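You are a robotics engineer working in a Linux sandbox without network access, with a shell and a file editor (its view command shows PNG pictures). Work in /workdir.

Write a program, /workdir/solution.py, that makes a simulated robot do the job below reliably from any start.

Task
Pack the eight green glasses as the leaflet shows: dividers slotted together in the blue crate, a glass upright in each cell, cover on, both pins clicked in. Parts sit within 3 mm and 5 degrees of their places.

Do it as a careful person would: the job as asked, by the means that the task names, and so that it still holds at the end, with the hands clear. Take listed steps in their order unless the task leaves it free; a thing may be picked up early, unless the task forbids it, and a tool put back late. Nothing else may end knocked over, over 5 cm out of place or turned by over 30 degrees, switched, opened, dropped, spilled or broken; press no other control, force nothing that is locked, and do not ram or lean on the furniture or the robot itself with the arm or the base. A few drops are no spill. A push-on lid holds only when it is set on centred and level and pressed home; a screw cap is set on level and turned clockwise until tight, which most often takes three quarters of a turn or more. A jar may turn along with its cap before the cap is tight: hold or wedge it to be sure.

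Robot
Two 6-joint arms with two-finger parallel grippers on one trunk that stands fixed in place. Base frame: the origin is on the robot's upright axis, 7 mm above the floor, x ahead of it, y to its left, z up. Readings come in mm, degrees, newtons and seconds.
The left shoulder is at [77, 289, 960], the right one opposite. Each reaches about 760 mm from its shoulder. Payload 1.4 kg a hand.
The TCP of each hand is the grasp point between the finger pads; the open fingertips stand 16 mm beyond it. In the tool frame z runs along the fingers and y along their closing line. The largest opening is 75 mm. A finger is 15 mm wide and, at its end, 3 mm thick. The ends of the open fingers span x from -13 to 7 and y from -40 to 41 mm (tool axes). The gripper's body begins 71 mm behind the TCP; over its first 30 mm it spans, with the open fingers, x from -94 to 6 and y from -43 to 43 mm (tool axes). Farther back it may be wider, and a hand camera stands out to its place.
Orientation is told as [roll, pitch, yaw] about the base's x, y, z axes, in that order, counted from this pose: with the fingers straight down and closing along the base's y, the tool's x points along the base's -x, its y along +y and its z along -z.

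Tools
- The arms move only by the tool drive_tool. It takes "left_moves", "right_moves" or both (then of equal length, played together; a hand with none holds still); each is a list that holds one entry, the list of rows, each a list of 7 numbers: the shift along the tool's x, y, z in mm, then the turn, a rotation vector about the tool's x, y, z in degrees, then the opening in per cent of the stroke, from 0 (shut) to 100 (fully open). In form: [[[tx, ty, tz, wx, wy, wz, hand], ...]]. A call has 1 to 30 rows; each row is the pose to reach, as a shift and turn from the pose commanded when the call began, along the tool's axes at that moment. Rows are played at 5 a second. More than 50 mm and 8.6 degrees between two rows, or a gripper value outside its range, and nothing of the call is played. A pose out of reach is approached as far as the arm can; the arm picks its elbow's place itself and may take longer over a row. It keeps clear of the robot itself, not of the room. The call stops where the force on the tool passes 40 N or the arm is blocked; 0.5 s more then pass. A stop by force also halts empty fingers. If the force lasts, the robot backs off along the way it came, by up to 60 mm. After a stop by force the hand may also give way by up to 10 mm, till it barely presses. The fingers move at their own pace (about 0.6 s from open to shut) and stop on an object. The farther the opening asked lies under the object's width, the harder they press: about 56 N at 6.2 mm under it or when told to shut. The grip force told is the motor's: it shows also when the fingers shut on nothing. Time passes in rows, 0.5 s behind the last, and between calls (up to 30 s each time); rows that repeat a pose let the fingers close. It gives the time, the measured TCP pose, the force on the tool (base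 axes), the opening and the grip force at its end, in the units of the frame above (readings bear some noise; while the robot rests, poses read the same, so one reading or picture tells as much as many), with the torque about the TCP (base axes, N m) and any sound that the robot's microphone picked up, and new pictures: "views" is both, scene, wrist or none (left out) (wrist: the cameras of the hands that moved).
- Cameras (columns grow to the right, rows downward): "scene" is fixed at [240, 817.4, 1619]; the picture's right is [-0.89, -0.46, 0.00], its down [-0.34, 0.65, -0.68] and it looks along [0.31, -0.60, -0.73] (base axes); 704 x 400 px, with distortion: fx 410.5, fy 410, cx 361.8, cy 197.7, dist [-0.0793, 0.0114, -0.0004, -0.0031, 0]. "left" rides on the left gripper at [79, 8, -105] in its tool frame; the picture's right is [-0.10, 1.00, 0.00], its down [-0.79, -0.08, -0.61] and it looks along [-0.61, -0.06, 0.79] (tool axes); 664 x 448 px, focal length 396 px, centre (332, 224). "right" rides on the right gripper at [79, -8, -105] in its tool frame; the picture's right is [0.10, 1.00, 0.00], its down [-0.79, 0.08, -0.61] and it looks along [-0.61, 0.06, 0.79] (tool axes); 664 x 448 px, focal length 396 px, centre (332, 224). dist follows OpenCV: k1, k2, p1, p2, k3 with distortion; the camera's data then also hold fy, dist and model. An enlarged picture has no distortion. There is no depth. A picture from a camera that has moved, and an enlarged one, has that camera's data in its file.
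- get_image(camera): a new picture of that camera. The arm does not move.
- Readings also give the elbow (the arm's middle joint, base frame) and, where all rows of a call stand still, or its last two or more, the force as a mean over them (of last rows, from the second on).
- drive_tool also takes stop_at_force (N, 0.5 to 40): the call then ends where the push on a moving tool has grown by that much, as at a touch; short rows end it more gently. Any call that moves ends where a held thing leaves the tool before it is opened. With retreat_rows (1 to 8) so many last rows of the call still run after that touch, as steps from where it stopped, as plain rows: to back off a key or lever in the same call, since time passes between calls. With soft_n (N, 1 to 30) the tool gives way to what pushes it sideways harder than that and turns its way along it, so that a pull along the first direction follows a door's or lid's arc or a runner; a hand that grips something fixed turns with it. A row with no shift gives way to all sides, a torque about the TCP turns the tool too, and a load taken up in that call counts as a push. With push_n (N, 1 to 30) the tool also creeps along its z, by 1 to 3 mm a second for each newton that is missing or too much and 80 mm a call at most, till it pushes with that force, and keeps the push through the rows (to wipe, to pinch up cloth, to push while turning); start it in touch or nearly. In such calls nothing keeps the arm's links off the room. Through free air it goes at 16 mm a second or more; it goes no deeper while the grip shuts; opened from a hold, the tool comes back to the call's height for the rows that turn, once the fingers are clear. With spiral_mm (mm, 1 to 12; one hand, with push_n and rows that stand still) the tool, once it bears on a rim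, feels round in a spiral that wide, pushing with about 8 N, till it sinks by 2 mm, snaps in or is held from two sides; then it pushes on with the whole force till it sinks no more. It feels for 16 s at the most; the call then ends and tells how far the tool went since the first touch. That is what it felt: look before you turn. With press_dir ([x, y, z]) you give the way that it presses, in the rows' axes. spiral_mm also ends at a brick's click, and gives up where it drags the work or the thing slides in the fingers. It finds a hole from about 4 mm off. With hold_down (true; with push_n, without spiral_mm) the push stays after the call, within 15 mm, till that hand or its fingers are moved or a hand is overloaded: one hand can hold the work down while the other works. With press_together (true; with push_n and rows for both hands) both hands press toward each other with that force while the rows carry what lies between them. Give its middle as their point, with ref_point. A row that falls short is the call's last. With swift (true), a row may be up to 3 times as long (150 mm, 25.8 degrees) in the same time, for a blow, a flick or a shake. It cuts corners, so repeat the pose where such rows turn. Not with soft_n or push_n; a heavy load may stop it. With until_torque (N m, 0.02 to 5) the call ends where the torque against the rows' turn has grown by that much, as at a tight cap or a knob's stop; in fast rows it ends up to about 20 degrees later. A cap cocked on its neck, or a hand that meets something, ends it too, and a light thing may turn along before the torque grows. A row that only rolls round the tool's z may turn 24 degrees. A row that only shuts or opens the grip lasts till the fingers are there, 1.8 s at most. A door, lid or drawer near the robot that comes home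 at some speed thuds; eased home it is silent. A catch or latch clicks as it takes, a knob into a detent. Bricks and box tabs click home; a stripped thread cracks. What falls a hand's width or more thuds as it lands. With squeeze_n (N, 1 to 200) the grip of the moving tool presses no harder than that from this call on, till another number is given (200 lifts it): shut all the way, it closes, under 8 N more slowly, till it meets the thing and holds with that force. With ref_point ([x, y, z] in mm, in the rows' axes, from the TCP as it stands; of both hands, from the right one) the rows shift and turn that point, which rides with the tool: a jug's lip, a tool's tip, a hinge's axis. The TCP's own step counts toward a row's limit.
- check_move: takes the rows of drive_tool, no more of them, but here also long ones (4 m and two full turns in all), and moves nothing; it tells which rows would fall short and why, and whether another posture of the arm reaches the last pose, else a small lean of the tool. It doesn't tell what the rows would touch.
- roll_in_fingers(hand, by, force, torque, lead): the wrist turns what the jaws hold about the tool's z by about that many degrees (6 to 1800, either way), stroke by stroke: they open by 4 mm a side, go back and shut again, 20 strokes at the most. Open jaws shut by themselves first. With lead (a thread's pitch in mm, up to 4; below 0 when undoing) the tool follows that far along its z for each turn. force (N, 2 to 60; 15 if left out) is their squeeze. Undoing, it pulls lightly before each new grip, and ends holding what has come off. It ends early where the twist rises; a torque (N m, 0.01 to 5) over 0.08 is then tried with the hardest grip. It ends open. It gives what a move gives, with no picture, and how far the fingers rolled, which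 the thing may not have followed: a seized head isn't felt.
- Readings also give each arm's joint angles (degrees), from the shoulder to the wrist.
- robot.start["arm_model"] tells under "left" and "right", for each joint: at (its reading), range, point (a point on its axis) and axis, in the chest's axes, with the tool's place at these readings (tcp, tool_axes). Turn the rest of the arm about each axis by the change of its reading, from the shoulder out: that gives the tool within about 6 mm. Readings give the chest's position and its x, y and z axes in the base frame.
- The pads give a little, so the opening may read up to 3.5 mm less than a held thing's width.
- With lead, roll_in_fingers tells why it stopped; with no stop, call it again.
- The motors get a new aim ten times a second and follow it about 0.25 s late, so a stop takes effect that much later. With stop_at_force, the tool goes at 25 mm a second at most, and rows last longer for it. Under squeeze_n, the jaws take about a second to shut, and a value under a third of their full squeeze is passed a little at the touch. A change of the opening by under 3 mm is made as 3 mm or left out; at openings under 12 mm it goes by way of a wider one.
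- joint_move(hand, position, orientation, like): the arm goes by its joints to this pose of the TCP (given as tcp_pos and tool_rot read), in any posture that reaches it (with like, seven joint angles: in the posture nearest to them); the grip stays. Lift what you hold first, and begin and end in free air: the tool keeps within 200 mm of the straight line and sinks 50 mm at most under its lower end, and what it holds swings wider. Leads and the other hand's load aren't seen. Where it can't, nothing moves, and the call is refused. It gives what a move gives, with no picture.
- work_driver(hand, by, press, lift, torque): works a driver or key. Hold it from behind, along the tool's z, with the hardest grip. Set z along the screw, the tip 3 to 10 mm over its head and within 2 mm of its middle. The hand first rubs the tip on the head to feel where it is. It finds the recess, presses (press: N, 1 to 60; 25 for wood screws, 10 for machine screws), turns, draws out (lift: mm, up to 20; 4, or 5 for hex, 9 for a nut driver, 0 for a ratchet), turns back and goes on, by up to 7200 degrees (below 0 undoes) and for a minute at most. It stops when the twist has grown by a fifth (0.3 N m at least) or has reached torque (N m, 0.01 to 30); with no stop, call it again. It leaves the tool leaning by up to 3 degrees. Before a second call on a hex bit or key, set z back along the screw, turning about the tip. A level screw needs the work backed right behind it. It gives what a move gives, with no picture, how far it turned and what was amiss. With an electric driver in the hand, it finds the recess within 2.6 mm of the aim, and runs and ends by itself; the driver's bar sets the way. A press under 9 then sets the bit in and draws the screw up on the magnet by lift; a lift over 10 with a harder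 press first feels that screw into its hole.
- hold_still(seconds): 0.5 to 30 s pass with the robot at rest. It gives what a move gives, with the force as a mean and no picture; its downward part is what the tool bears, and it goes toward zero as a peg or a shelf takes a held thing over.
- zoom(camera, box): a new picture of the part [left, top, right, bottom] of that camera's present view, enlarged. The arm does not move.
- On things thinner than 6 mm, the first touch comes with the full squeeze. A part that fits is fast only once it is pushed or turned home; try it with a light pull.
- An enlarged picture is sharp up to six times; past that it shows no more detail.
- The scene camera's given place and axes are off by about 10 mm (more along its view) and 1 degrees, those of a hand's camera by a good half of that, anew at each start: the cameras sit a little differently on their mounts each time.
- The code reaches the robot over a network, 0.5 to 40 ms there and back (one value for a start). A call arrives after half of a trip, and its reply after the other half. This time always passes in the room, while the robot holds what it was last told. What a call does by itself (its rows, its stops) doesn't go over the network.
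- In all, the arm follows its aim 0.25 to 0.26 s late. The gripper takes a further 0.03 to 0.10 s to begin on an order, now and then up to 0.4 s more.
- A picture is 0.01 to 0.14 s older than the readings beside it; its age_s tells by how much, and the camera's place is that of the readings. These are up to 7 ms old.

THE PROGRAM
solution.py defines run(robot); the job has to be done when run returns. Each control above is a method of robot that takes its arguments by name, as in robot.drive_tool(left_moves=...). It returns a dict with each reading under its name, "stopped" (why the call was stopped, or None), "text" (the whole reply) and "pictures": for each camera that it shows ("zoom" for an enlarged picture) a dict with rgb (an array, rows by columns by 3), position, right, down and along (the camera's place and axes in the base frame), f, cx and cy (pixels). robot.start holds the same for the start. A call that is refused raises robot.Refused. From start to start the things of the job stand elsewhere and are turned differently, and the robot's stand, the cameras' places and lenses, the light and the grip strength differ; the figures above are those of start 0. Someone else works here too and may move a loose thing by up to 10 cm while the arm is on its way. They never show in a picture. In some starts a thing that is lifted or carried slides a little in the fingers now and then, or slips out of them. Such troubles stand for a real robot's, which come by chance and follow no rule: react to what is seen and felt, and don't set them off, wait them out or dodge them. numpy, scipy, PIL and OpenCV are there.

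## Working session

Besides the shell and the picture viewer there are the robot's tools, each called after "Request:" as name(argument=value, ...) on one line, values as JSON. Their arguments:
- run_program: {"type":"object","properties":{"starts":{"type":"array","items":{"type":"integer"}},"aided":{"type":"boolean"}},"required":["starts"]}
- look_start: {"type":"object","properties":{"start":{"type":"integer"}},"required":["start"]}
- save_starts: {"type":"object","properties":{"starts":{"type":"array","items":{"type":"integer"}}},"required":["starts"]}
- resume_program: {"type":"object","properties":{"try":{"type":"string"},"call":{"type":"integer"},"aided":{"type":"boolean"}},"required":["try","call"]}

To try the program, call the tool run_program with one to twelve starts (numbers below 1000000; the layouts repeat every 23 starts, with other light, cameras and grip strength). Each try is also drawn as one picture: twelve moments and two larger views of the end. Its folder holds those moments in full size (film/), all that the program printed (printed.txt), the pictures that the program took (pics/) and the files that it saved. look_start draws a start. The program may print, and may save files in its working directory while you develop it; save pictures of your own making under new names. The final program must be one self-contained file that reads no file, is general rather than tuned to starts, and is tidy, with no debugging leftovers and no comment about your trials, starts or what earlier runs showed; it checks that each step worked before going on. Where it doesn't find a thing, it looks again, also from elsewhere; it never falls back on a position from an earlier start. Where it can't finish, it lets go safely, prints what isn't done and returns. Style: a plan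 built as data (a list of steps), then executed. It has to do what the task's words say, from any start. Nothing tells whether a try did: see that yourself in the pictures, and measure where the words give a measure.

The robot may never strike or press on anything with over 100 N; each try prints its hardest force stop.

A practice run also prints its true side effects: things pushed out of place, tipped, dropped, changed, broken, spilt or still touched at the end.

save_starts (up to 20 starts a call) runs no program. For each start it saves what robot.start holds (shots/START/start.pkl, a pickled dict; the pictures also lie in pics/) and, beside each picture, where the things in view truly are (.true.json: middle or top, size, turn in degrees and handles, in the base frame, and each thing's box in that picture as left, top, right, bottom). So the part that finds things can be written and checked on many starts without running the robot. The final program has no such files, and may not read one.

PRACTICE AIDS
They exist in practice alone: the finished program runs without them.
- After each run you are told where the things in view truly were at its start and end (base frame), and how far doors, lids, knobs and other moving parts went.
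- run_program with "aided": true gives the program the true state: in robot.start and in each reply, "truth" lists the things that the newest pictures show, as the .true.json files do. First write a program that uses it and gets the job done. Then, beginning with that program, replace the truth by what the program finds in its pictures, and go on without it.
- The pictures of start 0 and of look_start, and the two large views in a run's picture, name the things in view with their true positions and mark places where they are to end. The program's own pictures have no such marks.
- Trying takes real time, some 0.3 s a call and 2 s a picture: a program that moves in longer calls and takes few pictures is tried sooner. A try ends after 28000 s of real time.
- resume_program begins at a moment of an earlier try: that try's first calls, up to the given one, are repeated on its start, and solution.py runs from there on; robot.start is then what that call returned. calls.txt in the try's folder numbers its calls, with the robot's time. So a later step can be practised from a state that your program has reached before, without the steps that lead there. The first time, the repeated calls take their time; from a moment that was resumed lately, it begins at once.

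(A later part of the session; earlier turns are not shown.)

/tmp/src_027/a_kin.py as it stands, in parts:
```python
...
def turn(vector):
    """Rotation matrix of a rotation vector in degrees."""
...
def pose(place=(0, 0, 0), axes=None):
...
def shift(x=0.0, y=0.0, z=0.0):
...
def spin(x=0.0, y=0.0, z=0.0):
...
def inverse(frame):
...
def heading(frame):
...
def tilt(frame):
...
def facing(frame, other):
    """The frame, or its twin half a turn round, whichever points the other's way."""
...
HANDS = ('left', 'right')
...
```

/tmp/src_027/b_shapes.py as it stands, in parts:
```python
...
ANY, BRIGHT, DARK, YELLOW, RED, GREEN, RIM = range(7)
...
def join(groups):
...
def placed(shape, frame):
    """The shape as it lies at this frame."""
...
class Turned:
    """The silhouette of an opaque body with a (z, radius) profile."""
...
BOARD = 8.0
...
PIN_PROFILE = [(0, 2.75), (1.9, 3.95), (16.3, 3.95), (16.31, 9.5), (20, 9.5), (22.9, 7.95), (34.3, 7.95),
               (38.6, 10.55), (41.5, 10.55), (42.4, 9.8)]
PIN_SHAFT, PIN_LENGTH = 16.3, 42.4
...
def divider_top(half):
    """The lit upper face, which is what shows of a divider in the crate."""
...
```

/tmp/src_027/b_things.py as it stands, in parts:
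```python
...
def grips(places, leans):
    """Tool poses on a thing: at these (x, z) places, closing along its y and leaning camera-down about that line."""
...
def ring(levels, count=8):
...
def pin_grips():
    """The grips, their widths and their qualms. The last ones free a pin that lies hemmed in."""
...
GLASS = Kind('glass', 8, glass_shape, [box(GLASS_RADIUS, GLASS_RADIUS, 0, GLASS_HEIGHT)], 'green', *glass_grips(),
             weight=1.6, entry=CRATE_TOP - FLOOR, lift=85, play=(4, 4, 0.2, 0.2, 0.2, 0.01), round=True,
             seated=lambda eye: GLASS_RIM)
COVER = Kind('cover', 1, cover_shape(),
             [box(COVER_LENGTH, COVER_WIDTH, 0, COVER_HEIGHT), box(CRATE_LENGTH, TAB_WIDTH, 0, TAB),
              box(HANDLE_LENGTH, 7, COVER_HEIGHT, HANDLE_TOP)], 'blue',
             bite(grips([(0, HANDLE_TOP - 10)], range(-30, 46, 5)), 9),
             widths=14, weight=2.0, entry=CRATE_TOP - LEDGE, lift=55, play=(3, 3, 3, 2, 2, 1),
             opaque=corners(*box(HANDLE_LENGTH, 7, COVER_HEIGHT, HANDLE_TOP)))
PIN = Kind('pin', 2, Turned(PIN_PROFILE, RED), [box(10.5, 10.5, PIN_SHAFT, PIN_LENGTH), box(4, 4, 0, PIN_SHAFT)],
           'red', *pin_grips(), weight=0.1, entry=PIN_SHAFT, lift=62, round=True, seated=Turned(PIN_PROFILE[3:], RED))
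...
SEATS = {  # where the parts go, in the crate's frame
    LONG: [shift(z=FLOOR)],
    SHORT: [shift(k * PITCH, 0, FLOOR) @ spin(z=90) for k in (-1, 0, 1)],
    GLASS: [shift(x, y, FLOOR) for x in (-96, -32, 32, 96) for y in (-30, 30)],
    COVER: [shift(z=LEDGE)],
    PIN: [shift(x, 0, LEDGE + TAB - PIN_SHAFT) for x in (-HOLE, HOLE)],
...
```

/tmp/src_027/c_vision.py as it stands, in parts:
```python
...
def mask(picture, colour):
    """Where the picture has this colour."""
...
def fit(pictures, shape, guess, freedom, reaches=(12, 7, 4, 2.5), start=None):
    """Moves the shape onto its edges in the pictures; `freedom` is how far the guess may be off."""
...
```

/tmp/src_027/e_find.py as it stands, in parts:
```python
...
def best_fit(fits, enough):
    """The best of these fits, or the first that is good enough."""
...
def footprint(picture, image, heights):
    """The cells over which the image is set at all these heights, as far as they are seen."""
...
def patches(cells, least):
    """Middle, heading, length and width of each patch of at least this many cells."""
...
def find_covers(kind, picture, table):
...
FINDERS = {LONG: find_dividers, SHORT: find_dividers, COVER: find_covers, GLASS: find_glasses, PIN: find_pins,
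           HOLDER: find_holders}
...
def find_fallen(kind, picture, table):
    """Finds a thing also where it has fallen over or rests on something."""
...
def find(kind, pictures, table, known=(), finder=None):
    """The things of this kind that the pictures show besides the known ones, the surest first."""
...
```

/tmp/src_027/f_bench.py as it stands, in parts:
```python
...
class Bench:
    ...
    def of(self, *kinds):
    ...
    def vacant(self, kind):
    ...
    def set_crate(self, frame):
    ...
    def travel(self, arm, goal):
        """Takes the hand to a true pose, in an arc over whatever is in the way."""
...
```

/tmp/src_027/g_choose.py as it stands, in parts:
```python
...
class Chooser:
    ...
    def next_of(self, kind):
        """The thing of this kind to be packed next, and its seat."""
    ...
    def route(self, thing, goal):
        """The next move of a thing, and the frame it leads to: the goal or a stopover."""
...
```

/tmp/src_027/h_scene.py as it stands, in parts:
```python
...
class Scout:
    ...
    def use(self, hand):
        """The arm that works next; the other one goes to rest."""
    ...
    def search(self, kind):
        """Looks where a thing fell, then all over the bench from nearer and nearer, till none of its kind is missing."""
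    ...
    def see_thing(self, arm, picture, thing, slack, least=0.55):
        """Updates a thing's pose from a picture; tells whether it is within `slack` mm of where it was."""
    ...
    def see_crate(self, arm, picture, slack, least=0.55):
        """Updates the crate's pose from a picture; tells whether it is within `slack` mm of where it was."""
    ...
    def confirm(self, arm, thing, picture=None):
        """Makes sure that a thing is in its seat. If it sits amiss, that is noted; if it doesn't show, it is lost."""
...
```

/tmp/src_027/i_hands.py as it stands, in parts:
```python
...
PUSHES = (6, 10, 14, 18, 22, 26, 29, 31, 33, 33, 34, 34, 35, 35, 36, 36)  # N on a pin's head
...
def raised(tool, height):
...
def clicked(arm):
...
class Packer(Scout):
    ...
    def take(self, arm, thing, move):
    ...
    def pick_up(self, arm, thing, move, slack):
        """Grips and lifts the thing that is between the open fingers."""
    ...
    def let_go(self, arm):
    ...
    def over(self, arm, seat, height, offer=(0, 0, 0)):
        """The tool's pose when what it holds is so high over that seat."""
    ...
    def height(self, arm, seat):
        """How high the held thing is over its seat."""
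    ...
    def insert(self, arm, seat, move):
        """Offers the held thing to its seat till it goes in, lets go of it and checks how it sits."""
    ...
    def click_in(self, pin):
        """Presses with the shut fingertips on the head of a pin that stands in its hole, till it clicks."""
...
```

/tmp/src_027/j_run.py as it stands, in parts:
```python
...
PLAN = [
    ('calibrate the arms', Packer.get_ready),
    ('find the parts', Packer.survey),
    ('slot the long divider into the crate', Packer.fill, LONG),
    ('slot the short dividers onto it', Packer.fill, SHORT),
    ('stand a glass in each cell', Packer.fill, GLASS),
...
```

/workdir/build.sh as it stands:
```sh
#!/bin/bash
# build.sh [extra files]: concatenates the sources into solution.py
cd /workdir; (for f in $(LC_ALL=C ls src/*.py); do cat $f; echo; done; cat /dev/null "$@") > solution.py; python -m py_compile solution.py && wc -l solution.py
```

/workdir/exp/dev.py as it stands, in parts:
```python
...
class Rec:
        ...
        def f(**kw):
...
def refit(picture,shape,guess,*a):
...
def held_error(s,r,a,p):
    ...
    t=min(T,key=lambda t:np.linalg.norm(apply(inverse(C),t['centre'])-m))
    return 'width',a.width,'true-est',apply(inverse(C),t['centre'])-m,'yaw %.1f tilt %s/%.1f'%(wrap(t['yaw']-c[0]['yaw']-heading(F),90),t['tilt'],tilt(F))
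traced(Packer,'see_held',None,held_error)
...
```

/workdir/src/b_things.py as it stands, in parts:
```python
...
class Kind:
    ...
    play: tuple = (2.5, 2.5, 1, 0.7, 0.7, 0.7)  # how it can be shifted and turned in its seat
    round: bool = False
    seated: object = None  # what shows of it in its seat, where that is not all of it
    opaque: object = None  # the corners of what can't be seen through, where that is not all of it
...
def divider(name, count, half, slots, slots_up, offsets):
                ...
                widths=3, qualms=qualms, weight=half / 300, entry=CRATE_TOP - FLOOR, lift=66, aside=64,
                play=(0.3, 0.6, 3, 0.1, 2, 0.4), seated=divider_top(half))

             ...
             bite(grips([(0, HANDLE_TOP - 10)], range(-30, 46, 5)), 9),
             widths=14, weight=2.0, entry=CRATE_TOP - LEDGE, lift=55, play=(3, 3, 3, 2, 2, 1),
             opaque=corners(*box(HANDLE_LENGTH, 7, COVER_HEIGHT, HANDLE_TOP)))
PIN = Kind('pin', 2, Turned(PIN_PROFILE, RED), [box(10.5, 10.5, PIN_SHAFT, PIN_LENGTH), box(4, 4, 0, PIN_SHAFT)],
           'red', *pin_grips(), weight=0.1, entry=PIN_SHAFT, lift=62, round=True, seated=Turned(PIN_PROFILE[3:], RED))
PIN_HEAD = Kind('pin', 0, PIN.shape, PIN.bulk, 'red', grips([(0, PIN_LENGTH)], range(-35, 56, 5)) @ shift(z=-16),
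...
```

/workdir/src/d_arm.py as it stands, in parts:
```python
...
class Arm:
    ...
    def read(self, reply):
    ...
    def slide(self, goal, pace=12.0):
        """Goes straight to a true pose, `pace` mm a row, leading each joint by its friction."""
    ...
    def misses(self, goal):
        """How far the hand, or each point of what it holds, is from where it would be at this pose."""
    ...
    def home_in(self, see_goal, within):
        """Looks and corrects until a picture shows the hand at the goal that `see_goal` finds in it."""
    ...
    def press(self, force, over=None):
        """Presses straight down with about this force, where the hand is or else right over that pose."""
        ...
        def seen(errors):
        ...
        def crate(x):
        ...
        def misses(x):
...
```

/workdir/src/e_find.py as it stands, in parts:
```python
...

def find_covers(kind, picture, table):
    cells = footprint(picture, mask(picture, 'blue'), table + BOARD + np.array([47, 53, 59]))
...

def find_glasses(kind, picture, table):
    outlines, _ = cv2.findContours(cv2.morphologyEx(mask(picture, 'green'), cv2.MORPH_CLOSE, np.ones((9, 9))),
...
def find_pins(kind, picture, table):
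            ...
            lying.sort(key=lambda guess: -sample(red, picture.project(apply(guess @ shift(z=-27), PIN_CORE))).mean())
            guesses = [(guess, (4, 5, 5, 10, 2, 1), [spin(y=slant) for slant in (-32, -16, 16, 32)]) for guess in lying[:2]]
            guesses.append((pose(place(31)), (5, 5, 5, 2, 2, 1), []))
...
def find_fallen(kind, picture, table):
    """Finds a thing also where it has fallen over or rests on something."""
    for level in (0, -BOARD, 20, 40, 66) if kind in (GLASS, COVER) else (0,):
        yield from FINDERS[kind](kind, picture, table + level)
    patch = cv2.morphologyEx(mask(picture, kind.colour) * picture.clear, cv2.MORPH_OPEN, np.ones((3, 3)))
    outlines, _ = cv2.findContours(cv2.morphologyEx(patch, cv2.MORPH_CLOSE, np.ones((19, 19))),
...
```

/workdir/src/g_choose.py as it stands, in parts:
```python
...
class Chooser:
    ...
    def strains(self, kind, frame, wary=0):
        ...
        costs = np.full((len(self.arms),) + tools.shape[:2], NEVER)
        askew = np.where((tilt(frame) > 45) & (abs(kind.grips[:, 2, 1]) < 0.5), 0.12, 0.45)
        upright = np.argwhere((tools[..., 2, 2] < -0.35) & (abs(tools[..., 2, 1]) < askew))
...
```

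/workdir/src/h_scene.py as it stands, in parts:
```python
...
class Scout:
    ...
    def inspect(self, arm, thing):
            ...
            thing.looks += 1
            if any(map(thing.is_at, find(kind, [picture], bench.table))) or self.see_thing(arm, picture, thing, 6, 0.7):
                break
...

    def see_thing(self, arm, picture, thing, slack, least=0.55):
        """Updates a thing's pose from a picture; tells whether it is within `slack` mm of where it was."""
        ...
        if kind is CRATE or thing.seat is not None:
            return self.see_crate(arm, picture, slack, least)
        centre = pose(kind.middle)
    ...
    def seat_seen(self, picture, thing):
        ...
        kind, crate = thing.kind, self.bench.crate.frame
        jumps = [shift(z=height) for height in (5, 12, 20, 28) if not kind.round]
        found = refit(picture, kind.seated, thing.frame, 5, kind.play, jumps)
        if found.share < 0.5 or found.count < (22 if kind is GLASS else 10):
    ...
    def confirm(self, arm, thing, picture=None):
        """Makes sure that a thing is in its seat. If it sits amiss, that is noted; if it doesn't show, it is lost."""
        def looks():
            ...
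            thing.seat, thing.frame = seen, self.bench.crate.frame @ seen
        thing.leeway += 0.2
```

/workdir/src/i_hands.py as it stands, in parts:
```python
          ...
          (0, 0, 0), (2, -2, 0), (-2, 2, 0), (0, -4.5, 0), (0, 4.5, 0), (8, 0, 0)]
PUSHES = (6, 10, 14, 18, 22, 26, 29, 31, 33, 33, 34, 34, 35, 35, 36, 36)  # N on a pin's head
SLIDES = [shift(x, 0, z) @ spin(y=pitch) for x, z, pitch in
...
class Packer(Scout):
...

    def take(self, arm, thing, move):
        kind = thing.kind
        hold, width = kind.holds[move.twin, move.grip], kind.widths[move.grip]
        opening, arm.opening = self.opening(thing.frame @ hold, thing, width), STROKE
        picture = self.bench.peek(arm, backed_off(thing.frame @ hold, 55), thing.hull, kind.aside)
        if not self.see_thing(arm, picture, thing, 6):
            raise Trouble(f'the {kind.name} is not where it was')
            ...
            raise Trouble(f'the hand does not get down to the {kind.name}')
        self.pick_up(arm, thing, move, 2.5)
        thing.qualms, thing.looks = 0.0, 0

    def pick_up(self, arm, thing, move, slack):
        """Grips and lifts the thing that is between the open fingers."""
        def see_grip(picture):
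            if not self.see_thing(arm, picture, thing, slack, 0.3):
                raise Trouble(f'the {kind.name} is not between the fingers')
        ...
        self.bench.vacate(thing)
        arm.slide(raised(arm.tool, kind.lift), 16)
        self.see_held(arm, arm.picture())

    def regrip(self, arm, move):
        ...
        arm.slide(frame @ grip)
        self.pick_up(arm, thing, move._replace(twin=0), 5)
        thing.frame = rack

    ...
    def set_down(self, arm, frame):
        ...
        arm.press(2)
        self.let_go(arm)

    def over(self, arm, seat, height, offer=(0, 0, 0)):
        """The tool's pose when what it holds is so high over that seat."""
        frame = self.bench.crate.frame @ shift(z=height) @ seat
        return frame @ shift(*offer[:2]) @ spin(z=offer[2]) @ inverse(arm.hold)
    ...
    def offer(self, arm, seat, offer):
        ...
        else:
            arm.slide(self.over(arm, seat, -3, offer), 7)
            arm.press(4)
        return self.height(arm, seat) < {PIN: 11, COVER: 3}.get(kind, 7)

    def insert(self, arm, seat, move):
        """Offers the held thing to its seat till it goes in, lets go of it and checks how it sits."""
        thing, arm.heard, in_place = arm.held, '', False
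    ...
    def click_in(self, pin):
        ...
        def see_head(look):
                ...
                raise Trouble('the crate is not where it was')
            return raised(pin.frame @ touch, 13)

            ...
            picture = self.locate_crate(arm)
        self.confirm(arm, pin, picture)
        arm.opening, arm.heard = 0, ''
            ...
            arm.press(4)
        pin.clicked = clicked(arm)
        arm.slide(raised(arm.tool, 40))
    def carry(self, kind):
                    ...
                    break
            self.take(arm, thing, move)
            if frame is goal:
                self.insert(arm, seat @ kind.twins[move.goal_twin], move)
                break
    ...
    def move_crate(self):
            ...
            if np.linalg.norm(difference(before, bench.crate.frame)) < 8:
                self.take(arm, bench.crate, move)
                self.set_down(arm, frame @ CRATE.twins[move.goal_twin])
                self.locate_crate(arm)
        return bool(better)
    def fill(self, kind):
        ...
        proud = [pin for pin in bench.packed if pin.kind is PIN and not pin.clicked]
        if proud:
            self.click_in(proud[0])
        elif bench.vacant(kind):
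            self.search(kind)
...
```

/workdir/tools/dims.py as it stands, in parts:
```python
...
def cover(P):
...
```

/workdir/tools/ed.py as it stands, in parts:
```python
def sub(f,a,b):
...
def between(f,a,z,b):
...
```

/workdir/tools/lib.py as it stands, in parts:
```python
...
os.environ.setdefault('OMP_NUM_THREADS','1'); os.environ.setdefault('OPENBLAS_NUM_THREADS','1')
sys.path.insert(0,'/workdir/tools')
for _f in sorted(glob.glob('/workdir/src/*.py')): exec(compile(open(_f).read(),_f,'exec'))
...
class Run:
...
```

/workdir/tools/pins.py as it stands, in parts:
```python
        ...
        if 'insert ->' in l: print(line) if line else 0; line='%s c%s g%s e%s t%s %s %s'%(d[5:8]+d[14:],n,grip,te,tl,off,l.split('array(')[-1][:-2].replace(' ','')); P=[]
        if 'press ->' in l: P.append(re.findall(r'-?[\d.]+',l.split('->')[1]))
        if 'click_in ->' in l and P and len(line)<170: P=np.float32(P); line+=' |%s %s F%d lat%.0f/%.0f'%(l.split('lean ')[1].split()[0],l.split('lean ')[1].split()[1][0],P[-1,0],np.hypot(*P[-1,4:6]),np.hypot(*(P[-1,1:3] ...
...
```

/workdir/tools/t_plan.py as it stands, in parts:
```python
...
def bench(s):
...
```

Request:
resume_program(try="027_start26", call=603, aided=true)

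```text
start 26: the program ran to its end; ended at 1002 s after 154 calls; force stops 0; side effects: none; picture: runs/032_start26/film.png
truly, at the start (base frame, mm): blue glass crate middle [387.0, 21.0, 754.0], turned 82.0 degrees; long divider middle [383.0, 391.0, 759.0], turned 7.0 degrees; short divider middle [453.0, 442.0, 759.0], turned 7.0 degrees; short divider middle [304.0, 425.0, 759.0], turned 7.0 degrees; short divider middle [374.0, 475.0, 759.0], turned 7.0 degrees; green dessert glass middle [551.0, -202.0, 772.0], turned -85.0 degrees; green dessert glass middle [576.0, -270.0, 772.0], turned 175.0 degrees; green dessert glass middle [619.0, -353.0, 769.0], turned -62.0 degrees; green dessert glass middle [471.0, -209.0, 772.0], turned -85.0 degrees; green dessert glass middle [477.0, -288.0, 772.0], turned -85.0 degrees; green dessert glass middle [484.0, -368.0, 772.0], turned -85.0 degrees; green dessert glass middle [391.0, -215.0, 772.0], turned -85.0 degrees; green dessert glass middle [358.0, -302.0, 772.0], turned -29.0 degrees; clear crate cover middle [394.0, 296.0, 771.0], turned 7.0 degrees; red locking pin middle [550.0, -349.0, 749.0], turned 12.0 degrees; red locking pin middle [348.0, -406.0, 749.0], turned -136.0 degrees
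truly, at the end (base frame, mm): blue glass crate middle [386.0, 20.0, 754.0], turned 82.0 degrees; long divider middle [386.0, 20.0, 755.0], turned -98.0 degrees; short divider middle [377.0, -43.0, 755.0], turned -8.0 degrees; short divider middle [386.0, 20.0, 755.0], turned -8.0 degrees; green dessert glass middle [420.0, 47.0, 768.0], turned -155.0 degrees; green dessert glass middle [411.0, -17.0, 768.0], turned -60.0 degrees; green dessert glass middle [352.0, -5.0, 768.0], turned -46.0 degrees; green dessert glass middle [341.0, -68.0, 768.0], turned -146.0 degrees; green dessert glass middle [401.0, -77.0, 768.0], turned -73.0 degrees; clear crate cover middle [387.0, 20.0, 799.0], turned -98.0 degrees; red locking pin middle [365.0, -131.0, 776.0], turned -87.0 degrees; divider board middle [387.0, 362.0, 741.0], turned -83.0 degrees
```

```bash
cd /workdir && for d in $(ls -dt runs/* | head -3); do grep -h "STEP\|resumed\|TAKE\|insert ->\|offer ->\|Error" $d/out.txt | sed -E 's/ +/ /g; s/^\[[^]]*\]//' | cut -c1-120; done
```

```text
resumed 027_start26 603
 TAKE right pin [ 346.2 -409.8 746.7] tilt 87 lean 3 cost 4.4 grip 33
 TAKE right pin [ 385.3 -515.6 741.3] tilt 88 lean 43 cost 4.1 grip 8
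 offer -> True (0, 0, 0) 4.5
 STEP 4 [0.9 0.2 2.4] [1.8 1. 6. 6. ] False [0.9, -0.1, 2.5]
 STEP 7 [ 1.5 -0.5 1. ] [1.8 1. 5. 6. ] False [-0.4, 0.4, 7.4]
 STEP 10 [ 1.6 -0.9 -0.6] [1.8 1. 4. 6. ] False [-1.4, 0.4, 11.3]
 STEP 14 [ 1.3 -1. -2.3] [1.6 2. 3. 6. ] False [-0.4, -0.1, 13.2]
 STEP 18 [ 1. -0.7 -3. ] [1.8 1. 3. 6. ] False [0.8, -2.0, 18.9]
 STEP 22 [ 0.8 -1. -3.8] [1.8 1. 3. 6. ] False [0.0, -1.8, 23.3]
 STEP 26 [ 0.3 -1.1 -4.8] [1.6 2. 3. 5. ] False [1.5, -2.5, 27.2]
 STEP 30 [-0.6 -1.3 -7.4] [0.7 1.9 2. 5. ] False [-0.6, -0.8, 32.1]
 insert -> TRUE [array([-0.3, 1.8, 4. , 1. ])]
 TAKE right pin [ 548.9 -354.1 746.1] tilt 87 lean 3 cost 1.1 grip 16
 TAKE left pin [ 530.2 -103.4 739.1] tilt 87 lean 42 cost 4.3 grip 8
 offer -> True (0, 0, 0) 6.4
 STEP 4 [-0.4 1.1 5.5] [ 0.2 -0.8 7. 1. ] False [1.3, -0.4, 3.3]
 STEP 7 [-0.5 1.5 3.1] [ 0.2 -0.8 5. 1. ] False [-1.0, -0.1, 7.0]
 STEP 10 [-0.1 1.7 1.3] [ 0.2 -0.8 4. 1. ] False [0.2, -0.5, 8.5]
 STEP 14 [-0.4 2.1 -3.7] [0.1 0.2 1. 1. ] True [-0.4, 0.3, 12.4]
 insert -> TRUE [array([0.1, 0.2, 0. , 1. ])]
resumed 027_start29 587
 TAKE right pin [ 348. -285.2 747.4] tilt 88 lean 2 cost 0.5 grip 13
 TAKE left pin [ 493.3 -118.4 739.9] tilt 88 lean 43 cost 4.3 grip 8
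 offer -> True (0, 0, 0) 7.8
 STEP 4 [-0.2 0.4 7.6] [-0.8 0.3 10. 2. ] False [2.1, 1.5, 2.9]
 STEP 7 [0.3 1.6 4.3] [-0.8 0.3 8. 1. ] False [-0.1, -0.4, 5.4]
 STEP 10 [0.6 1.9 1.6] [-0.8 0.3 5. 1. ] False [-0.5, 0.4, 8.4]
 STEP 14 [ 0.5 2.1 -0.1] [-0.8 0.3 4. 1. ] False [-2.3, -0.3, 14.9]
 STEP 18 [ 0.6 1.8 -1.6] [-0.8 0.3 4. 1. ] False [1.8, 1.6, 17.8]
 STEP 22 [ 0.3 2.1 -5.9] [-0.8 0.3 0. 1. ] True [-1.4, -0.6, 21.9]
 insert -> TRUE [array([-0.8, 0.3, 0. , 1. ])]
 TAKE right pin [ 282. -338.9 749.4] tilt 85 lean 11 cost 4.9 grip 35
 TAKE right pin [ 360.2 -509.9 742.4] tilt 88 lean 43 cost 4.3 grip 8
 offer -> True (0, 0, 0) 9.4
 STEP 4 [-0.2 0.5 9. ] [-0.3 0.5 15. 4. ] False [0.2, 0.3, 4.0]
 STEP 7 [0.1 0.1 8.4] [-0.3 0.5 15. 4. ] False [-1.1, 0.1, 6.7]
 STEP 10 [ 0.1 -0.1 7.8] [-0.3 0.5 15. 4. ] False [-0.5, 0.3, 8.9]
 STEP 14 [ 0.3 -0.4 7. ] [-0.3 0.5 15. 4. ] False [1.2, 0.9, 14.3]
 STEP 18 [-0.1 0.2 6.4] [-0.3 0.5 15. 4. ] False [-0.1, 1.3, 17.3]
 STEP 22 [-0.3 -0.1 -5.9] [-2.2 -0.7 2. 7. ] False [-1.0, 3.2, 16.0]
 STEP 26 [-0.8 0.2 -9.6] [-1.2 -0.6 0. 6. ] True [-1.3, 1.5, 26.7]
 insert -> TRUE [array([-0.2, -0.5, 1. , 0. ])]
resumed 027_start37 663
 TAKE right pin [ 531.3 -243.2 744.5] tilt 87 lean 3 cost 5.0 grip 36
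 TAKE right pin [ 466. -355.7 740.1] tilt 74 lean 29 cost 3.5 grip 8
 offer -> True (0, 0, 0) 2.7
 STEP 4 [-0.4 0.2 1.4] [-2.3 0.3 9. 4. ] False [3.0, 0.7, 4.4]
 STEP 7 [ 0.1 -0.9 -3.7] [-0.6 -0.6 5. 4. ] False [-3.9, -0.5, 5.3]
 STEP 10 [-0.1 -1.1 -5.6] [-0.6 -0.6 4. 4. ] False [0.0, 0.7, 10.3]
 STEP 14 [-0.3 -1.5 -7.3] [-0.6 -0.6 3. 4. ] False [1.6, -0.3, 14.2]
 STEP 18 [-1.2 -2.1 -9.5] [-1.4 -0.2 2. 3. ] False [-4.2, -1.2, 19.7]
 STEP 22 [ -1.5 -2.4 -11. ] [-1.4 -0.2 2. 3. ] False [-1.1, -0.2, 23.6]
 STEP 26 [ -2.6 -3. -13.3] [-1.4 -0.2 2. 3. ] False [-2.8, -1.9, 28.0]
 STEP 30 [ -4.7 -4.1 -19. ] [-1.4 -0.2 2. 3. ] False [-0.9, 0.4, 30.7]
 insert -> TRUE [array([-1.4, -0.2, 3. , 2. ])]
 TAKE right pin [ 486.1 -137.6 745.1] tilt 88 lean 2 cost 0.5 grip 13
 TAKE left pin [364.3 -0.3 739.8] tilt 88 lean 43 cost 3.9 grip 8
 offer -> True (0, 0, 0) 6.3
 STEP 4 [-0.6 0.1 4.7] [0.6 0.6 8. 0. ] False [-0.4, 1.5, 4.2]
 STEP 7 [-0.6 0.9 2. ] [0.6 0.6 6. 1. ] False [0.5, 1.8, 7.8]
 STEP 10 [-0.7 1. 0.5] [0.6 0.6 5. 1. ] False [0.0, 0.4, 10.0]
 STEP 14 [-0.9 1.4 -0.8] [0.6 0.6 4. 1. ] False [-0.6, -0.6, 13.9]
 STEP 18 [-1.2 1.5 -5.5] [0.6 0.6 0. 1. ] True [-0.5, 0.1, 16.1]
 insert -> TRUE [array([0.6, 0.6, 0. , 1. ])]
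```

```bash
cd /workdir && grep -A3 "^FINGER_FRONT\|^PIN_PROFILE" src/b_shapes.py; cat > tools/q2.py <<'E'
from lib import *
import re
rows=[]
for d in sorted(glob.glob('runs/02[3-7]_*')+glob.glob('runs/03*')):
    L=open(d+'/out.txt').read().split('\n'); g=None
    for l in L:
        l=re.sub(r' +',' ',l)
        if 'TAKE' in l: g=int(l.split('grip ')[1]) if ' pin ' in l else None
        if g is None: continue
        if 'true-est' in l: last=l
        if 'offer ->' in l:
            v=re.findall(r'-?[\d.]+',last.split('width')[1]); rows.append((g,float(v[0]),d[5:8]+':'+d[14:],last.split(']')[0].split()[-1],*v[1:4],v[5])); g=None
for g,grp in itertools.groupby(sorted(rows),key=lambda r:r[0]): print('g',g,'; '.join('%.1f z%s t%s'%(r[1],r[6],r[7])+(' (%s %s)'%r[2:4] if int(r[7])>2 else '') for r in grp))
E
python3 tools/q2.py; python3 tools/v.py -s 0.5 -c 4 runs/027_start29:211,212,213:232,100,452,260 runs/027_start26:195,196,198,213,216:232,100,452,260
```

```text
PIN_PROFILE = [(0, 2.75), (1.9, 3.95), (16.3, 3.95), (16.31, 9.5), (20, 9.5), (22.9, 7.95), (34.3, 7.95),
               (38.6, 10.55), (41.5, 10.55), (42.4, 9.8)]
PIN_SHAFT, PIN_LENGTH = 16.3, 42.4

--
FINGER_FRONT = np.array([(4.6, 0, 15.3), (4.6, 2.9, 16), (7.0, 5.5, -10.4), (7.7, 6.7, -17.4), (10.7, 16.8, -49.7),
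                         (11.4, 19.6, -56.5), (12.4, 19.4, -67)])
FINGER_BACK = np.array([(4.6, 0, 15.3), (-4.6, 0, 15.3), (-10.2, 0, 11.1), (-21.8, 0, -3.7), (-43.5, 0, -37.7),
                        (-62, 0, -63)])
g 0 19.1 z1. t1; 19.5 z0.6 t2
g 1 19.4 z12.6 t3 (023:1 p150); 19.4 z0.7 t1; 19.4 z-0. t2
g 3 19.4 z-0. t1; 19.8 z1. t2
g 4 19.2 z0.7 t1; 19.5 z0.9 t1; 19.6 z1.5 t0
g 8 17.1 z7.1 t4 (030:37 p14); 17.2 z3.9 t3 (025:0 p701); 17.2 z3.3 t0; 17.2 z3.2 t1; 17.2 z0.9 t1; 17.4 z2.5 t0; 17.6 z2.9 t1; 17.6 z3.4 t0; 17.6 z2.4 t1; 17.7 z6.8 t3 (027:18 p240); 17.7 z10.6 t4 (027:29 p213); 17.8 z3.8 t1; 17.8 z3.5 t1; 17.8 z4.8 t1; 17.8 z1.1 t2; 17.8 z2.3 t0; 17.9 z6.6 t2; 18.5 z2.3 t0; 18.7 z3.9 t4 (031:29 p37); 18.8 z3.4 t1; 19.0 z5.3 t5 (024:15 p229); 19.1 z2. t0; 19.1 z10.3 t1; 19.2 z2.3 t1; 19.2 z3.4 t1; 19.2 z1.1 t1; 19.2 z1.9 t0; 19.2 z3.2 t1; 19.2 z2.9 t1; 19.3 z1.8 t0; 19.4 z3. t2; 19.4 z2.5 t0; 19.5 z1.5 t0; 19.5 z2.4 t1; 19.5 z2.7 t1; 19.5 z-0. t1; 19.5 z1.5 t1; 19.6 z1.9 t0; 19.6 z5.4 t1
g 9 17.7 z2.9 t1
g 10 17.0 z2.2 t1; 17.4 z1.6 t1
g 18 18.5 z0.6 t1; 19.5 z0.8 t2
```

View /workdir/view/a.png

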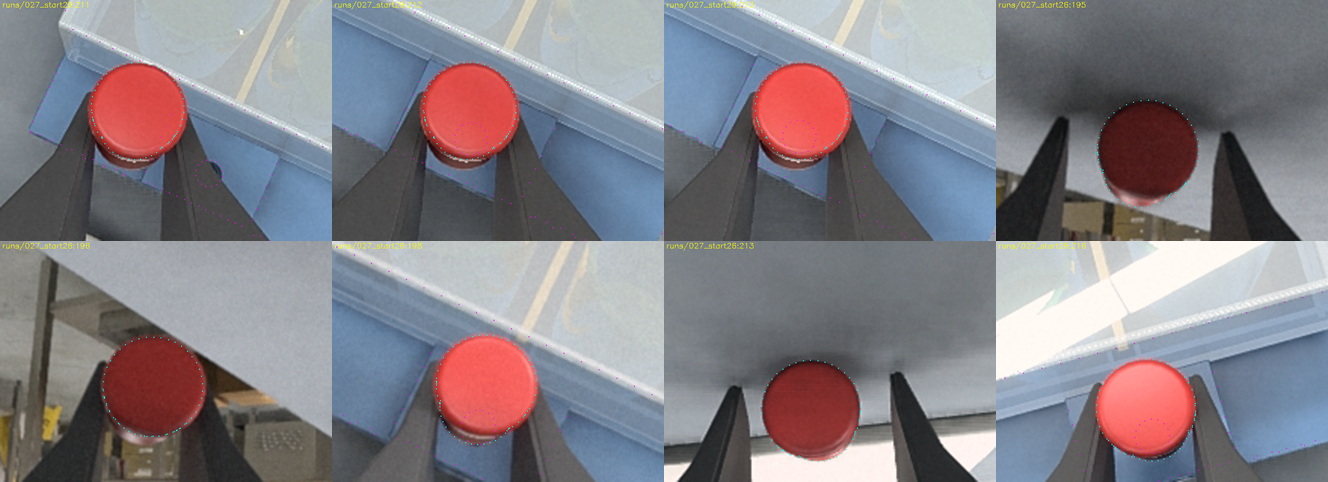

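```bash
cd /workdir && cat > /tmp/e.py <<'E'
import sys; sys.path.insert(0,'/workdir/tools')
from ed import *
sub('b_things',"""    round: bool = False
""","""    perches: tuple = ()  # how it can be stuck over its seat
    round: bool = False
""")
sub('b_things',"""                play=(0.3, 0.6, 3, 0.1, 2, 0.4), seated=divider_top(half))""","""                play=(0.3, 0.6, 3, 0.1, 2, 0.4), perches=[shift(z=height) for height in (5, 12, 20, 28)],
                seated=divider_top(half))""")
sub('b_things',"""play=(3, 3, 3, 2, 2, 1),
""","""play=(3, 3, 3, 2, 2, 1),
             perches=[shift(z=10)] + [shift(z=5) @ spin(2 * x, y) for x, y, _ in ring([(0, 2.1)], 4)],
""")
sub('b_things',"""           'red', *pin_grips(), weight=0.1, entry=PIN_SHAFT, lift=62, round=True, seated=Turned(PIN_PROFILE[3:], RED))""",
"""           'red', *pin_grips(), weight=0.1, entry=PIN_SHAFT, lift=62, play=(1, 1, 4, 3, 3, 0.01),
           perches=[shift(z=5), shift(z=10)] + [shift(z=9) @ pose(axes=turn(lean)) for lean in ring([(0, 13)])],
           round=True, seated=Turned(PIN_PROFILE[3:], RED))""")
sub('h_scene',"""        jumps = [shift(z=height) for height in (5, 12, 20, 28) if not kind.round]
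        found = refit(picture, kind.seated, thing.frame, 5, kind.play, jumps)""","""        found = refit(picture, kind.seated, thing.frame, 5, kind.play, kind.perches)""")
sub('h_scene','''        """Makes sure that a thing is in its seat. If it sits amiss, that is noted; if it doesn't show, it is lost."""''',
'''        """Gives the frame in which a packed thing is seen. If it sits amiss, that is noted; if it is not seen, it is lost."""''')
sub('h_scene',"""        thing.leeway += 0.2
""","""        thing.leeway += 0.2
        return self.bench.crate.frame @ seen
""")
sub('h_scene',"    def see_thing(self, arm, picture, thing, slack, least=0.55):","    def see_thing(self, picture, thing, slack, least=0.55):")
sub('h_scene',"self.see_thing(arm, picture, thing, 6, 0.7)","self.see_thing(picture, thing, 6, 0.7)")
sub('h_scene',"            return self.see_crate(arm, picture, slack, least)","            return self.see_crate(self.busy, picture, slack, least)")
sub('i_hands',"self.see_thing(arm, picture, thing, 6)","self.see_thing(picture, thing, 6)")
sub('i_hands',"self.see_thing(arm, picture, thing, slack, 0.3)","self.see_thing(picture, thing, slack, 0.3)")
sub('i_hands',"PUSHES = (6, 10, 14, 18, 22, 26, 29, 31, 33, 33, 34, 34, 35, 35, 36, 36)  # N on a pin's head","PUSHES = (4, 8, 12, 15, 18, 21, 24, 27, 30, 33, 35)  # N on a pin")
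sub('i_hands',"""    def take(self, arm, thing, move):
        kind""",'''    def take(self, arm, thing, move):
        """Brings the open fingers down over a thing and grips it."""
        kind''')
sub('i_hands',"        self.pick_up(arm, thing, move, 2.5)","        self.close_on(arm, thing, move, 2.5)")
sub('i_hands','''    def pick_up(self, arm, thing, move, slack):
        """Grips and lifts the thing''','''    def close_on(self, arm, thing, move, slack):
        """Grips the thing''')
sub('i_hands',"""        arm.slide(raised(arm.tool, kind.lift), 16)
""","""
    def lift(self, arm):
        arm.slide(raised(arm.tool, arm.held.kind.lift), 16)
""")
sub('i_hands',"""        self.pick_up(arm, thing, move._replace(twin=0), 5)
""","""        self.close_on(arm, thing, move._replace(twin=0), 5)
        self.lift(arm)
""")
sub('i_hands',"""            self.take(arm, thing, move)
""","""            self.take(arm, thing, move)
            self.lift(arm)
""")
sub('i_hands',"""                self.take(arm, bench.crate, move)
""","""                self.take(arm, bench.crate, move)
                self.lift(arm)
""")
sub('i_hands',"""        else:
            arm.slide(self.over(arm, seat, -3, offer), 7)
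            arm.press(4)
        return self.height(arm, seat) < {PIN: 11, COVER: 3}.get(kind, 7)
""","""        elif kind is PIN:  # pressed this far, it stands firmly enough for the last push
            arm.slide(self.over(arm, seat, 0, offer), 7)
            for force in PUSHES[:3]:
                arm.press(force, self.over(arm, seat, 0, offer))
        else:
            arm.slide(self.over(arm, seat, -3, offer), 7)
            arm.press(4)
        return self.height(arm, seat) < {PIN: 6, COVER: 3}.get(kind, 7) or clicked(arm)
""")
sub('i_hands',"""        self.let_go(arm)
        thing.seat, thing.clicked = seat, clicked(arm)
        self.bench.set_crate(self.bench.crate.frame)
        self.confirm(arm, thing)
""",'''        self.leave_in(arm, seat)

    def leave_in(self, arm, seat):
        """Lets go of a thing in its seat and checks how it sits."""
        thing = arm.held
        self.let_go(arm)
        thing.seat, thing.clicked = seat, clicked(arm)
        self.bench.set_crate(self.bench.crate.frame)
        self.confirm(arm, thing)

    def ease_down(self, cover):
        """Wiggles a cover that is pinned at one end and has sprung onto the crate's rim at the other."""
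        move, _ = self.chooser.route(cover, cover.frame)
        arm = self.use(HANDS[move.arm])
        self.take(arm, cover, move)
        seat = facing(SEATS[COVER][0], inverse(self.bench.crate.frame) @ cover.frame)
        with contextlib.suppress(Trouble):
            for x, y, _ in [*ring([(0, 5)]), (0, 0, 0)]:
                arm.slide(self.over(arm, seat, -2, (x, y, 0)), 4)
        self.leave_in(arm, seat)
''')
sub('i_hands','''"""Offers the held thing to its seat till it goes in, lets go of it and checks how it sits."""''','''"""Offers the held thing to its seat till it goes in, and leaves it there."""''')
sub('i_hands',"            return raised(pin.frame @ touch, 13)","            return raised(pose(askew) @ pin.frame @ touch, 13)")
between('i_hands',"        self.confirm(arm, pin, picture)","        pin.clicked = clicked(arm)","""        askew = (self.confirm(arm, pin, picture) - pin.frame)[:3] @ [0, 0, PIN_LENGTH, 1] * [1, 1, 0]
        askew -= np.clip(askew, -1.5, 1.5)
        arm.opening, arm.heard = 0, ''
        bench.travel(arm, raised(pose(askew) @ pin.frame @ touch, 30))
        arm.slide(raised(pose(askew) @ pin.frame @ touch, 16))
        arm.home_in(see_head, 0.8)
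        arm.slide(pose(askew) @ pin.frame @ touch, 5)
        with contextlib.suppress(Trouble):  # as the pin snaps home, the hand may be stopped
            for force in PUSHES:
                arm.press(force, pin.frame @ touch)
                if clicked(arm) or force > 8 and np.hypot(*arm.misses(pin.frame @ touch)[0, :2]) > 8:
                    break
            arm.press(4)
""")
sub('i_hands',"""        if proud:
            self.click_in(proud[0])
""","""        if kind is PIN and bench.vacant(COVER):
            self.ease_down(*bench.of(COVER))
        elif proud:
            self.click_in(proud[0])
            self.confirm(self.busy, *bench.of(COVER))
""")
sub('g_choose',"(abs(kind.grips[:, 2, 1]) < 0.5), 0.12, 0.45)","(abs(kind.grips[:, 2, 1]) < 0.5), 0.12, 0.45) if kind.round else 0.8")
sub('e_find',"(-32, -16, 16, 32)","(-18, 18)")
between('e_find',"def find_covers","def find_glasses",'''def find_covers(kind, picture, table, rolls=(0,), pitches=(0,)):
    cells = footprint(picture, mask(picture, 'blue'), table + BOARD + np.array([47, 53, 59]))
    turns = [spin(z=yaw) for yaw in (0, -5, 5)] + [spin(y=pitch) @ spin(x=roll) for pitch in pitches for roll in rolls][1:]
    for middle, yaw, length, width in patches(cells, 60):
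        if 45 < length < 100 and width < 36:
            handle = shift(*middle, table + BOARD + 53) @ spin(z=yaw)
            found = best_fit((fit([picture], placed(kind.shape, shift(z=-53)), handle @ off, (8, 8, 6, 4, 3, 6),
                                  (16, 11, 7, 4, 2.5)) for off in turns), 0.8)
            yield found._replace(frame=found.frame @ shift(z=-53))


''')
sub('e_find',"""    for level in (0, -BOARD, 20, 40, 66) if kind in (GLASS, COVER) else (0,):
        yield from FINDERS[kind](kind, picture, table + level)
""","""    slants = [(0, 14, -14, 28, -28, 42, -42), (0, 8, -8, 16, -16)] if kind is COVER else []
    for level in (0, -BOARD, 20, 40, 66) if kind in (GLASS, COVER) else (0,):
        yield from FINDERS[kind](kind, picture, table + level, *slants)
""")
E
python3 /tmp/e.py; cat > tools/q2.py <<'E'
from lib import *
R=Run('11'); J=state(R,793); B=J.bench
for k in range(228,236):
    p=R.pic(k); t=time.time(); F=list(find_fallen(COVER,p,B.table)); T=find(COVER,[p],B.table,(),lambda *a:F)
    print(k,'%.1fs'%(time.time()-t),[round(f.share,2) for f in F],[(t.middle,round(heading(t.frame)),round(tilt(t.frame))) for t in T])
E
python3 tools/q2.py; python3 tools/t_gl.py c 027 | tail -3
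```

```text
228 2.2s [0.79, 0.29, 0.55, 0.98, 0.98, 0.45] [(array([484.83, 203.37, 803.33]), 131, 32)]
229 0.8s [0.92, 0.97, 0.99, 0.98, 0.7] [(array([483.09, 202.79, 806.08]), 132, 31)]
230 1.1s [0.98, 0.49, 0.98, 0.98, 0.82] [(array([484.51, 203.96, 803.73]), 131, 32)]
231 0.7s [0.98, 0.98, 0.98, 0.98, 0.8] [(array([484.94, 204.69, 803.76]), 132, 32)]
232 1.9s [1.0, 1.0, 0.33, 1.0, 0.32, 1.0, 0.43] [(array([484.37, 203.58, 803.79]), 131, 32)]
233 1.4s [0.98, 0.47, 0.99, 0.99, 0.57] [(array([484.47, 203.55, 803.72]), 131, 31)]
234 1.8s [1.0, 0.33, 0.79, 1.0, 1.0, 0.48] [(array([484.34, 203.18, 803.86]), 131, 31)]
235 3.4s [0.3, 0.5, 0.28, 0.49, 0.99, 0.99, 0.3, 0.42, 0.28] [(array([484.59, 203.74, 803.53]), 131, 32)]Traceback (most recent call last):
  File "/workdir/tools/t_gl.py", line 6, in <module>
    R=Run(run); n0=min(R.D['states']); B=state(R,n0).bench
                       ~~~^^^^^^^^^^
KeyError: 'states'
```

```bash
cd /workdir && cat > /tmp/e.py <<'E'
import sys; sys.path.insert(0,'/workdir/tools')
from ed import *
sub('i_hands',"            self.ease_down(*bench.of(COVER))","            self.ease_cover_down()")
sub('i_hands',"    def ease_down(self, cover):","    def ease_cover_down(self):")
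sub('i_hands',"""        move, _ = self.chooser.route(cover, cover.frame)
""","""        self.search(COVER)
        cover, seat = self.chooser.next_of(COVER)
        move, _ = self.chooser.route(cover, cover.frame)
""")
sub('i_hands',"facing(SEATS[COVER][0], inverse","facing(seat, inverse")
E
python3 /tmp/e.py; cat > exp/e30.py <<'E'

RESUME=[('027_start26',675),('027_start29',727),('027_start37',716),('027_start11',793)]
del PLAN[2:5]
def first(J):
    if not J.bench.of(COVER): J.bench.fallen[COVER]=np.array([470.,230,900])
    else: J.confirm(J.busy,*J.bench.of(COVER)); del PLAN[1]
    return True
PLAN.insert(2,('first',first))
E
./build.sh exp/dev.py exp/e30.py
```

```text
2422 solution.py
```

Request:
resume_program(try="027_start11", call=793, aided=true)

```text
start 11: the program ran to its end; ended at 1327 s after 211 calls; force stops 0; side effects: none; picture: runs/033_start11/film.png
truly, at the start (base frame, mm): blue glass crate middle [513.0, 107.0, 757.0], turned 171.0 degrees; long divider middle [441.0, 444.0, 762.0], turned 16.0 degrees; short divider middle [501.0, 505.0, 762.0], turned 16.0 degrees; short divider middle [357.0, 463.0, 762.0], turned 16.0 degrees; short divider middle [418.0, 524.0, 762.0], turned 16.0 degrees; green dessert glass middle [597.0, -62.0, 767.0], turned -62.0 degrees; green dessert glass middle [683.0, -255.0, 775.0], turned -80.0 degrees; green dessert glass middle [727.0, -116.0, 772.0], turned -147.0 degrees; green dessert glass middle [594.0, -143.0, 775.0], turned -78.0 degrees; green dessert glass middle [611.0, -221.0, 775.0], turned -78.0 degrees; green dessert glass middle [457.0, -275.0, 773.0], turned 90.0 degrees; green dessert glass middle [456.0, -166.0, 775.0], turned 14.0 degrees; green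 dessert glass middle [532.0, -238.0, 775.0], turned -78.0 degrees; clear crate cover middle [468.0, 352.0, 775.0], turned 16.0 degrees; red locking pin middle [514.0, -143.0, 752.0], turned -23.0 degrees; red locking pin middle [469.0, -363.0, 744.0], turned -146.0 degrees
truly, at the end (base frame, mm): blue glass crate middle [440.0, 60.0, 757.0], turned 101.0 degrees; long divider middle [440.0, 60.0, 758.0], turned -80.0 degrees; short divider middle [441.0, 60.0, 758.0], turned 11.0 degrees; short divider middle [429.0, 123.0, 758.0], turned 11.0 degrees; short divider middle [452.0, -3.0, 758.0], turned 11.0 degrees; green dessert glass middle [407.0, 87.0, 771.0], turned -29.0 degrees; green dessert glass middle [452.0, 159.0, 771.0], turned -66.0 degrees; green dessert glass middle [463.0, 97.0, 771.0], turned -114.0 degrees; green dessert glass middle [476.0, 33.0, 771.0], turned -41.0 degrees; green dessert glass middle [393.0, 147.0, 771.0], turned 98.0 degrees; green dessert glass middle [429.0, -40.0, 771.0], turned 51.0 degrees; green dessert glass middle [416.0, 21.0, 771.0], turned 46.0 degrees; green dessert glass middle [488.0, -29.0, 771.0], turned -36.0 degrees; clear crate cover middle [440.0, 59.0, 803.0], turned -79.0 degrees; red locking pin middle [468.0, -90.0, 780.0], turned -87.0 degrees; red locking pin middle [412.0, 210.0, 779.0], turned 154.0 degrees
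```

Request:
resume_program(try="027_start29", call=727, aided=true)

```text
start 29: the program ran to its end; ended at 1023 s after 25 calls; force stops 0; side effects: none; picture: runs/034_start29/film.png
truly, at the start (base frame, mm): blue glass crate middle [488.0, 59.0, 757.0], turned 176.0 degrees; long divider middle [562.0, 354.0, 762.0], turned -9.0 degrees; short divider middle [643.0, 384.0, 762.0], turned -9.0 degrees; short divider middle [494.0, 407.0, 762.0], turned -9.0 degrees; short divider middle [575.0, 437.0, 762.0], turned -9.0 degrees; green dessert glass middle [513.0, -258.0, 775.0], turned -103.0 degrees; green dessert glass middle [495.0, -336.0, 775.0], turned -103.0 degrees; green dessert glass middle [529.0, -424.0, 772.0], turned -90.0 degrees; green dessert glass middle [459.0, -181.0, 770.0], turned 174.0 degrees; green dessert glass middle [417.0, -319.0, 775.0], turned -103.0 degrees; green dessert glass middle [407.0, -409.0, 775.0], turned -80.0 degrees; green dessert glass middle [374.0, -203.0, 775.0], turned -100.0 degrees; green dessert glass middle [271.0, -225.0, 772.0], turned -52.0 degrees; clear crate cover middle [547.0, 259.0, 774.0], turned -9.0 degrees; red locking pin middle [277.0, -336.0, 752.0], turned -107.0 degrees; red locking pin middle [343.0, -284.0, 751.0], turned -40.0 degrees
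truly, at the end (base frame, mm): blue glass crate middle [364.0, 13.0, 757.0], turned 83.0 degrees; long divider middle [364.0, 13.0, 758.0], turned -97.0 degrees; short divider middle [372.0, 77.0, 758.0], turned -7.0 degrees; short divider middle [363.0, 14.0, 758.0], turned -7.0 degrees; short divider middle [356.0, -50.0, 758.0], turned -7.0 degrees; green dessert glass middle [338.0, 49.0, 771.0], turned -77.0 degrees; green dessert glass middle [398.0, 42.0, 771.0], turned -66.0 degrees; green dessert glass middle [407.0, 105.0, 771.0], turned -44.0 degrees; green dessert glass middle [347.0, 112.0, 771.0], turned 140.0 degrees; green dessert glass middle [329.0, -16.0, 771.0], turned -65.0 degrees; green dessert glass middle [380.0, -86.0, 771.0], turned -115.0 degrees; green dessert glass middle [390.0, -23.0, 771.0], turned -88.0 degrees; green dessert glass middle [322.0, -77.0, 771.0], turned -15.0 degrees; clear crate cover middle [365.0, 14.0, 802.0], turned -97.0 degrees; red locking pin middle [345.0, -138.0, 779.0], turned -122.0 degrees; red locking pin middle [383.0, 165.0, 779.0], turned 80.0 degrees
```

Request:
resume_program(try="027_start26", call=675, aided=true)

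```text
start 26: the program ran to its end; ended at 1150 s after 224 calls; force stops 0; side effects: none; picture: runs/035_start26/film.png
truly, at the start (base frame, mm): blue glass crate middle [387.0, 21.0, 754.0], turned 82.0 degrees; long divider middle [383.0, 391.0, 759.0], turned 7.0 degrees; short divider middle [453.0, 442.0, 759.0], turned 7.0 degrees; short divider middle [304.0, 425.0, 759.0], turned 7.0 degrees; short divider middle [374.0, 475.0, 759.0], turned 7.0 degrees; green dessert glass middle [551.0, -202.0, 772.0], turned -85.0 degrees; green dessert glass middle [576.0, -270.0, 772.0], turned 175.0 degrees; green dessert glass middle [619.0, -353.0, 769.0], turned -62.0 degrees; green dessert glass middle [471.0, -209.0, 772.0], turned -85.0 degrees; green dessert glass middle [477.0, -288.0, 772.0], turned -85.0 degrees; green dessert glass middle [484.0, -368.0, 772.0], turned -85.0 degrees; green dessert glass middle [391.0, -215.0, 772.0], turned -85.0 degrees; green dessert glass middle [358.0, -302.0, 772.0], turned -29.0 degrees; clear crate cover middle [394.0, 296.0, 771.0], turned 7.0 degrees; red locking pin middle [550.0, -349.0, 749.0], turned 12.0 degrees; red locking pin middle [348.0, -406.0, 749.0], turned -136.0 degrees
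truly, at the end (base frame, mm): blue glass crate middle [387.0, 21.0, 754.0], turned 82.0 degrees; long divider middle [387.0, 21.0, 755.0], turned -98.0 degrees; short divider middle [396.0, 84.0, 755.0], turned -9.0 degrees; green dessert glass middle [370.0, 121.0, 768.0], turned 25.0 degrees; green dessert glass middle [421.0, 48.0, 768.0], turned -154.0 degrees; green dessert glass middle [431.0, 112.0, 768.0], turned -32.0 degrees; clear crate cover middle [388.0, 20.0, 799.0], turned -98.0 degrees; red locking pin middle [332.0, 185.0, 741.0], turned 76.0 degrees; red locking pin middle [428.0, -529.0, 741.0], turned -95.0 degrees; divider board middle [387.0, 362.0, 741.0], turned -83.0 degrees
```

```bash
cd /workdir && for r in 033 034 035; do python3 tools/s.py $r | cut -c1-500; python3 tools/fin.py $r; done; python3 tools/pins.py 033 035
```

```text
11:  < resumed 027_start11 793> <c801p3 the cover does not show in its seat> Lco38.@ Rpi43!!. push!!!!!! push!!!*! Rpi2> Lpi43!!. push!!!!*!@ [1327s p52 cpu 11] 
033_start11 lo 0.0/0/0 | sh 1.2/0/1 | gl 2.9/0/0 | co 1.0/0/0 | pi 1.2/1/1 1.2/0/1
29:  < resumed 027_start29 727> push!!*!@ [1023s p6 cpu 1] 
034_start29 lo 0.0/0/0 | sh 1.4/0/0 | gl 2.1/0/0 | co 1.4/0/0 | pi 0.5/0/0 0.9/0/1
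26:  < resumed 027_start26 675> Rpi3> Lpi43!!.!!.!!.!!. <c836p29 the pin does not show in its seat> <c849p35 no hand can take the pin to its place> Lpi12 <c855p37 the hand does not get down to the pin> <c868p38 no hand can take the pin to its place> Lpi12 <c880p42 the hand does not get down to the pin> <c897p45 Not done: click both pins in; take the hands away> [1150s p45 cpu 12] {'no hand can take the pin to its place': 4}
035_start26 lo 0.0/0/0 | sh 1.2/0/0 | gl 2.9/0/0 | co 1.4/0/0 | pi(1!) 2.2/19/10Traceback (most recent call last):
  File "/workdir/tools/pins.py", line 14, in <module>
    if 'press ->' in l: P.append(re.findall(r'-?[\d.]+',l.split('->')[1]))
                        ^
NameError: name 'P' is not defined. Did you mean: 'UP'?
```

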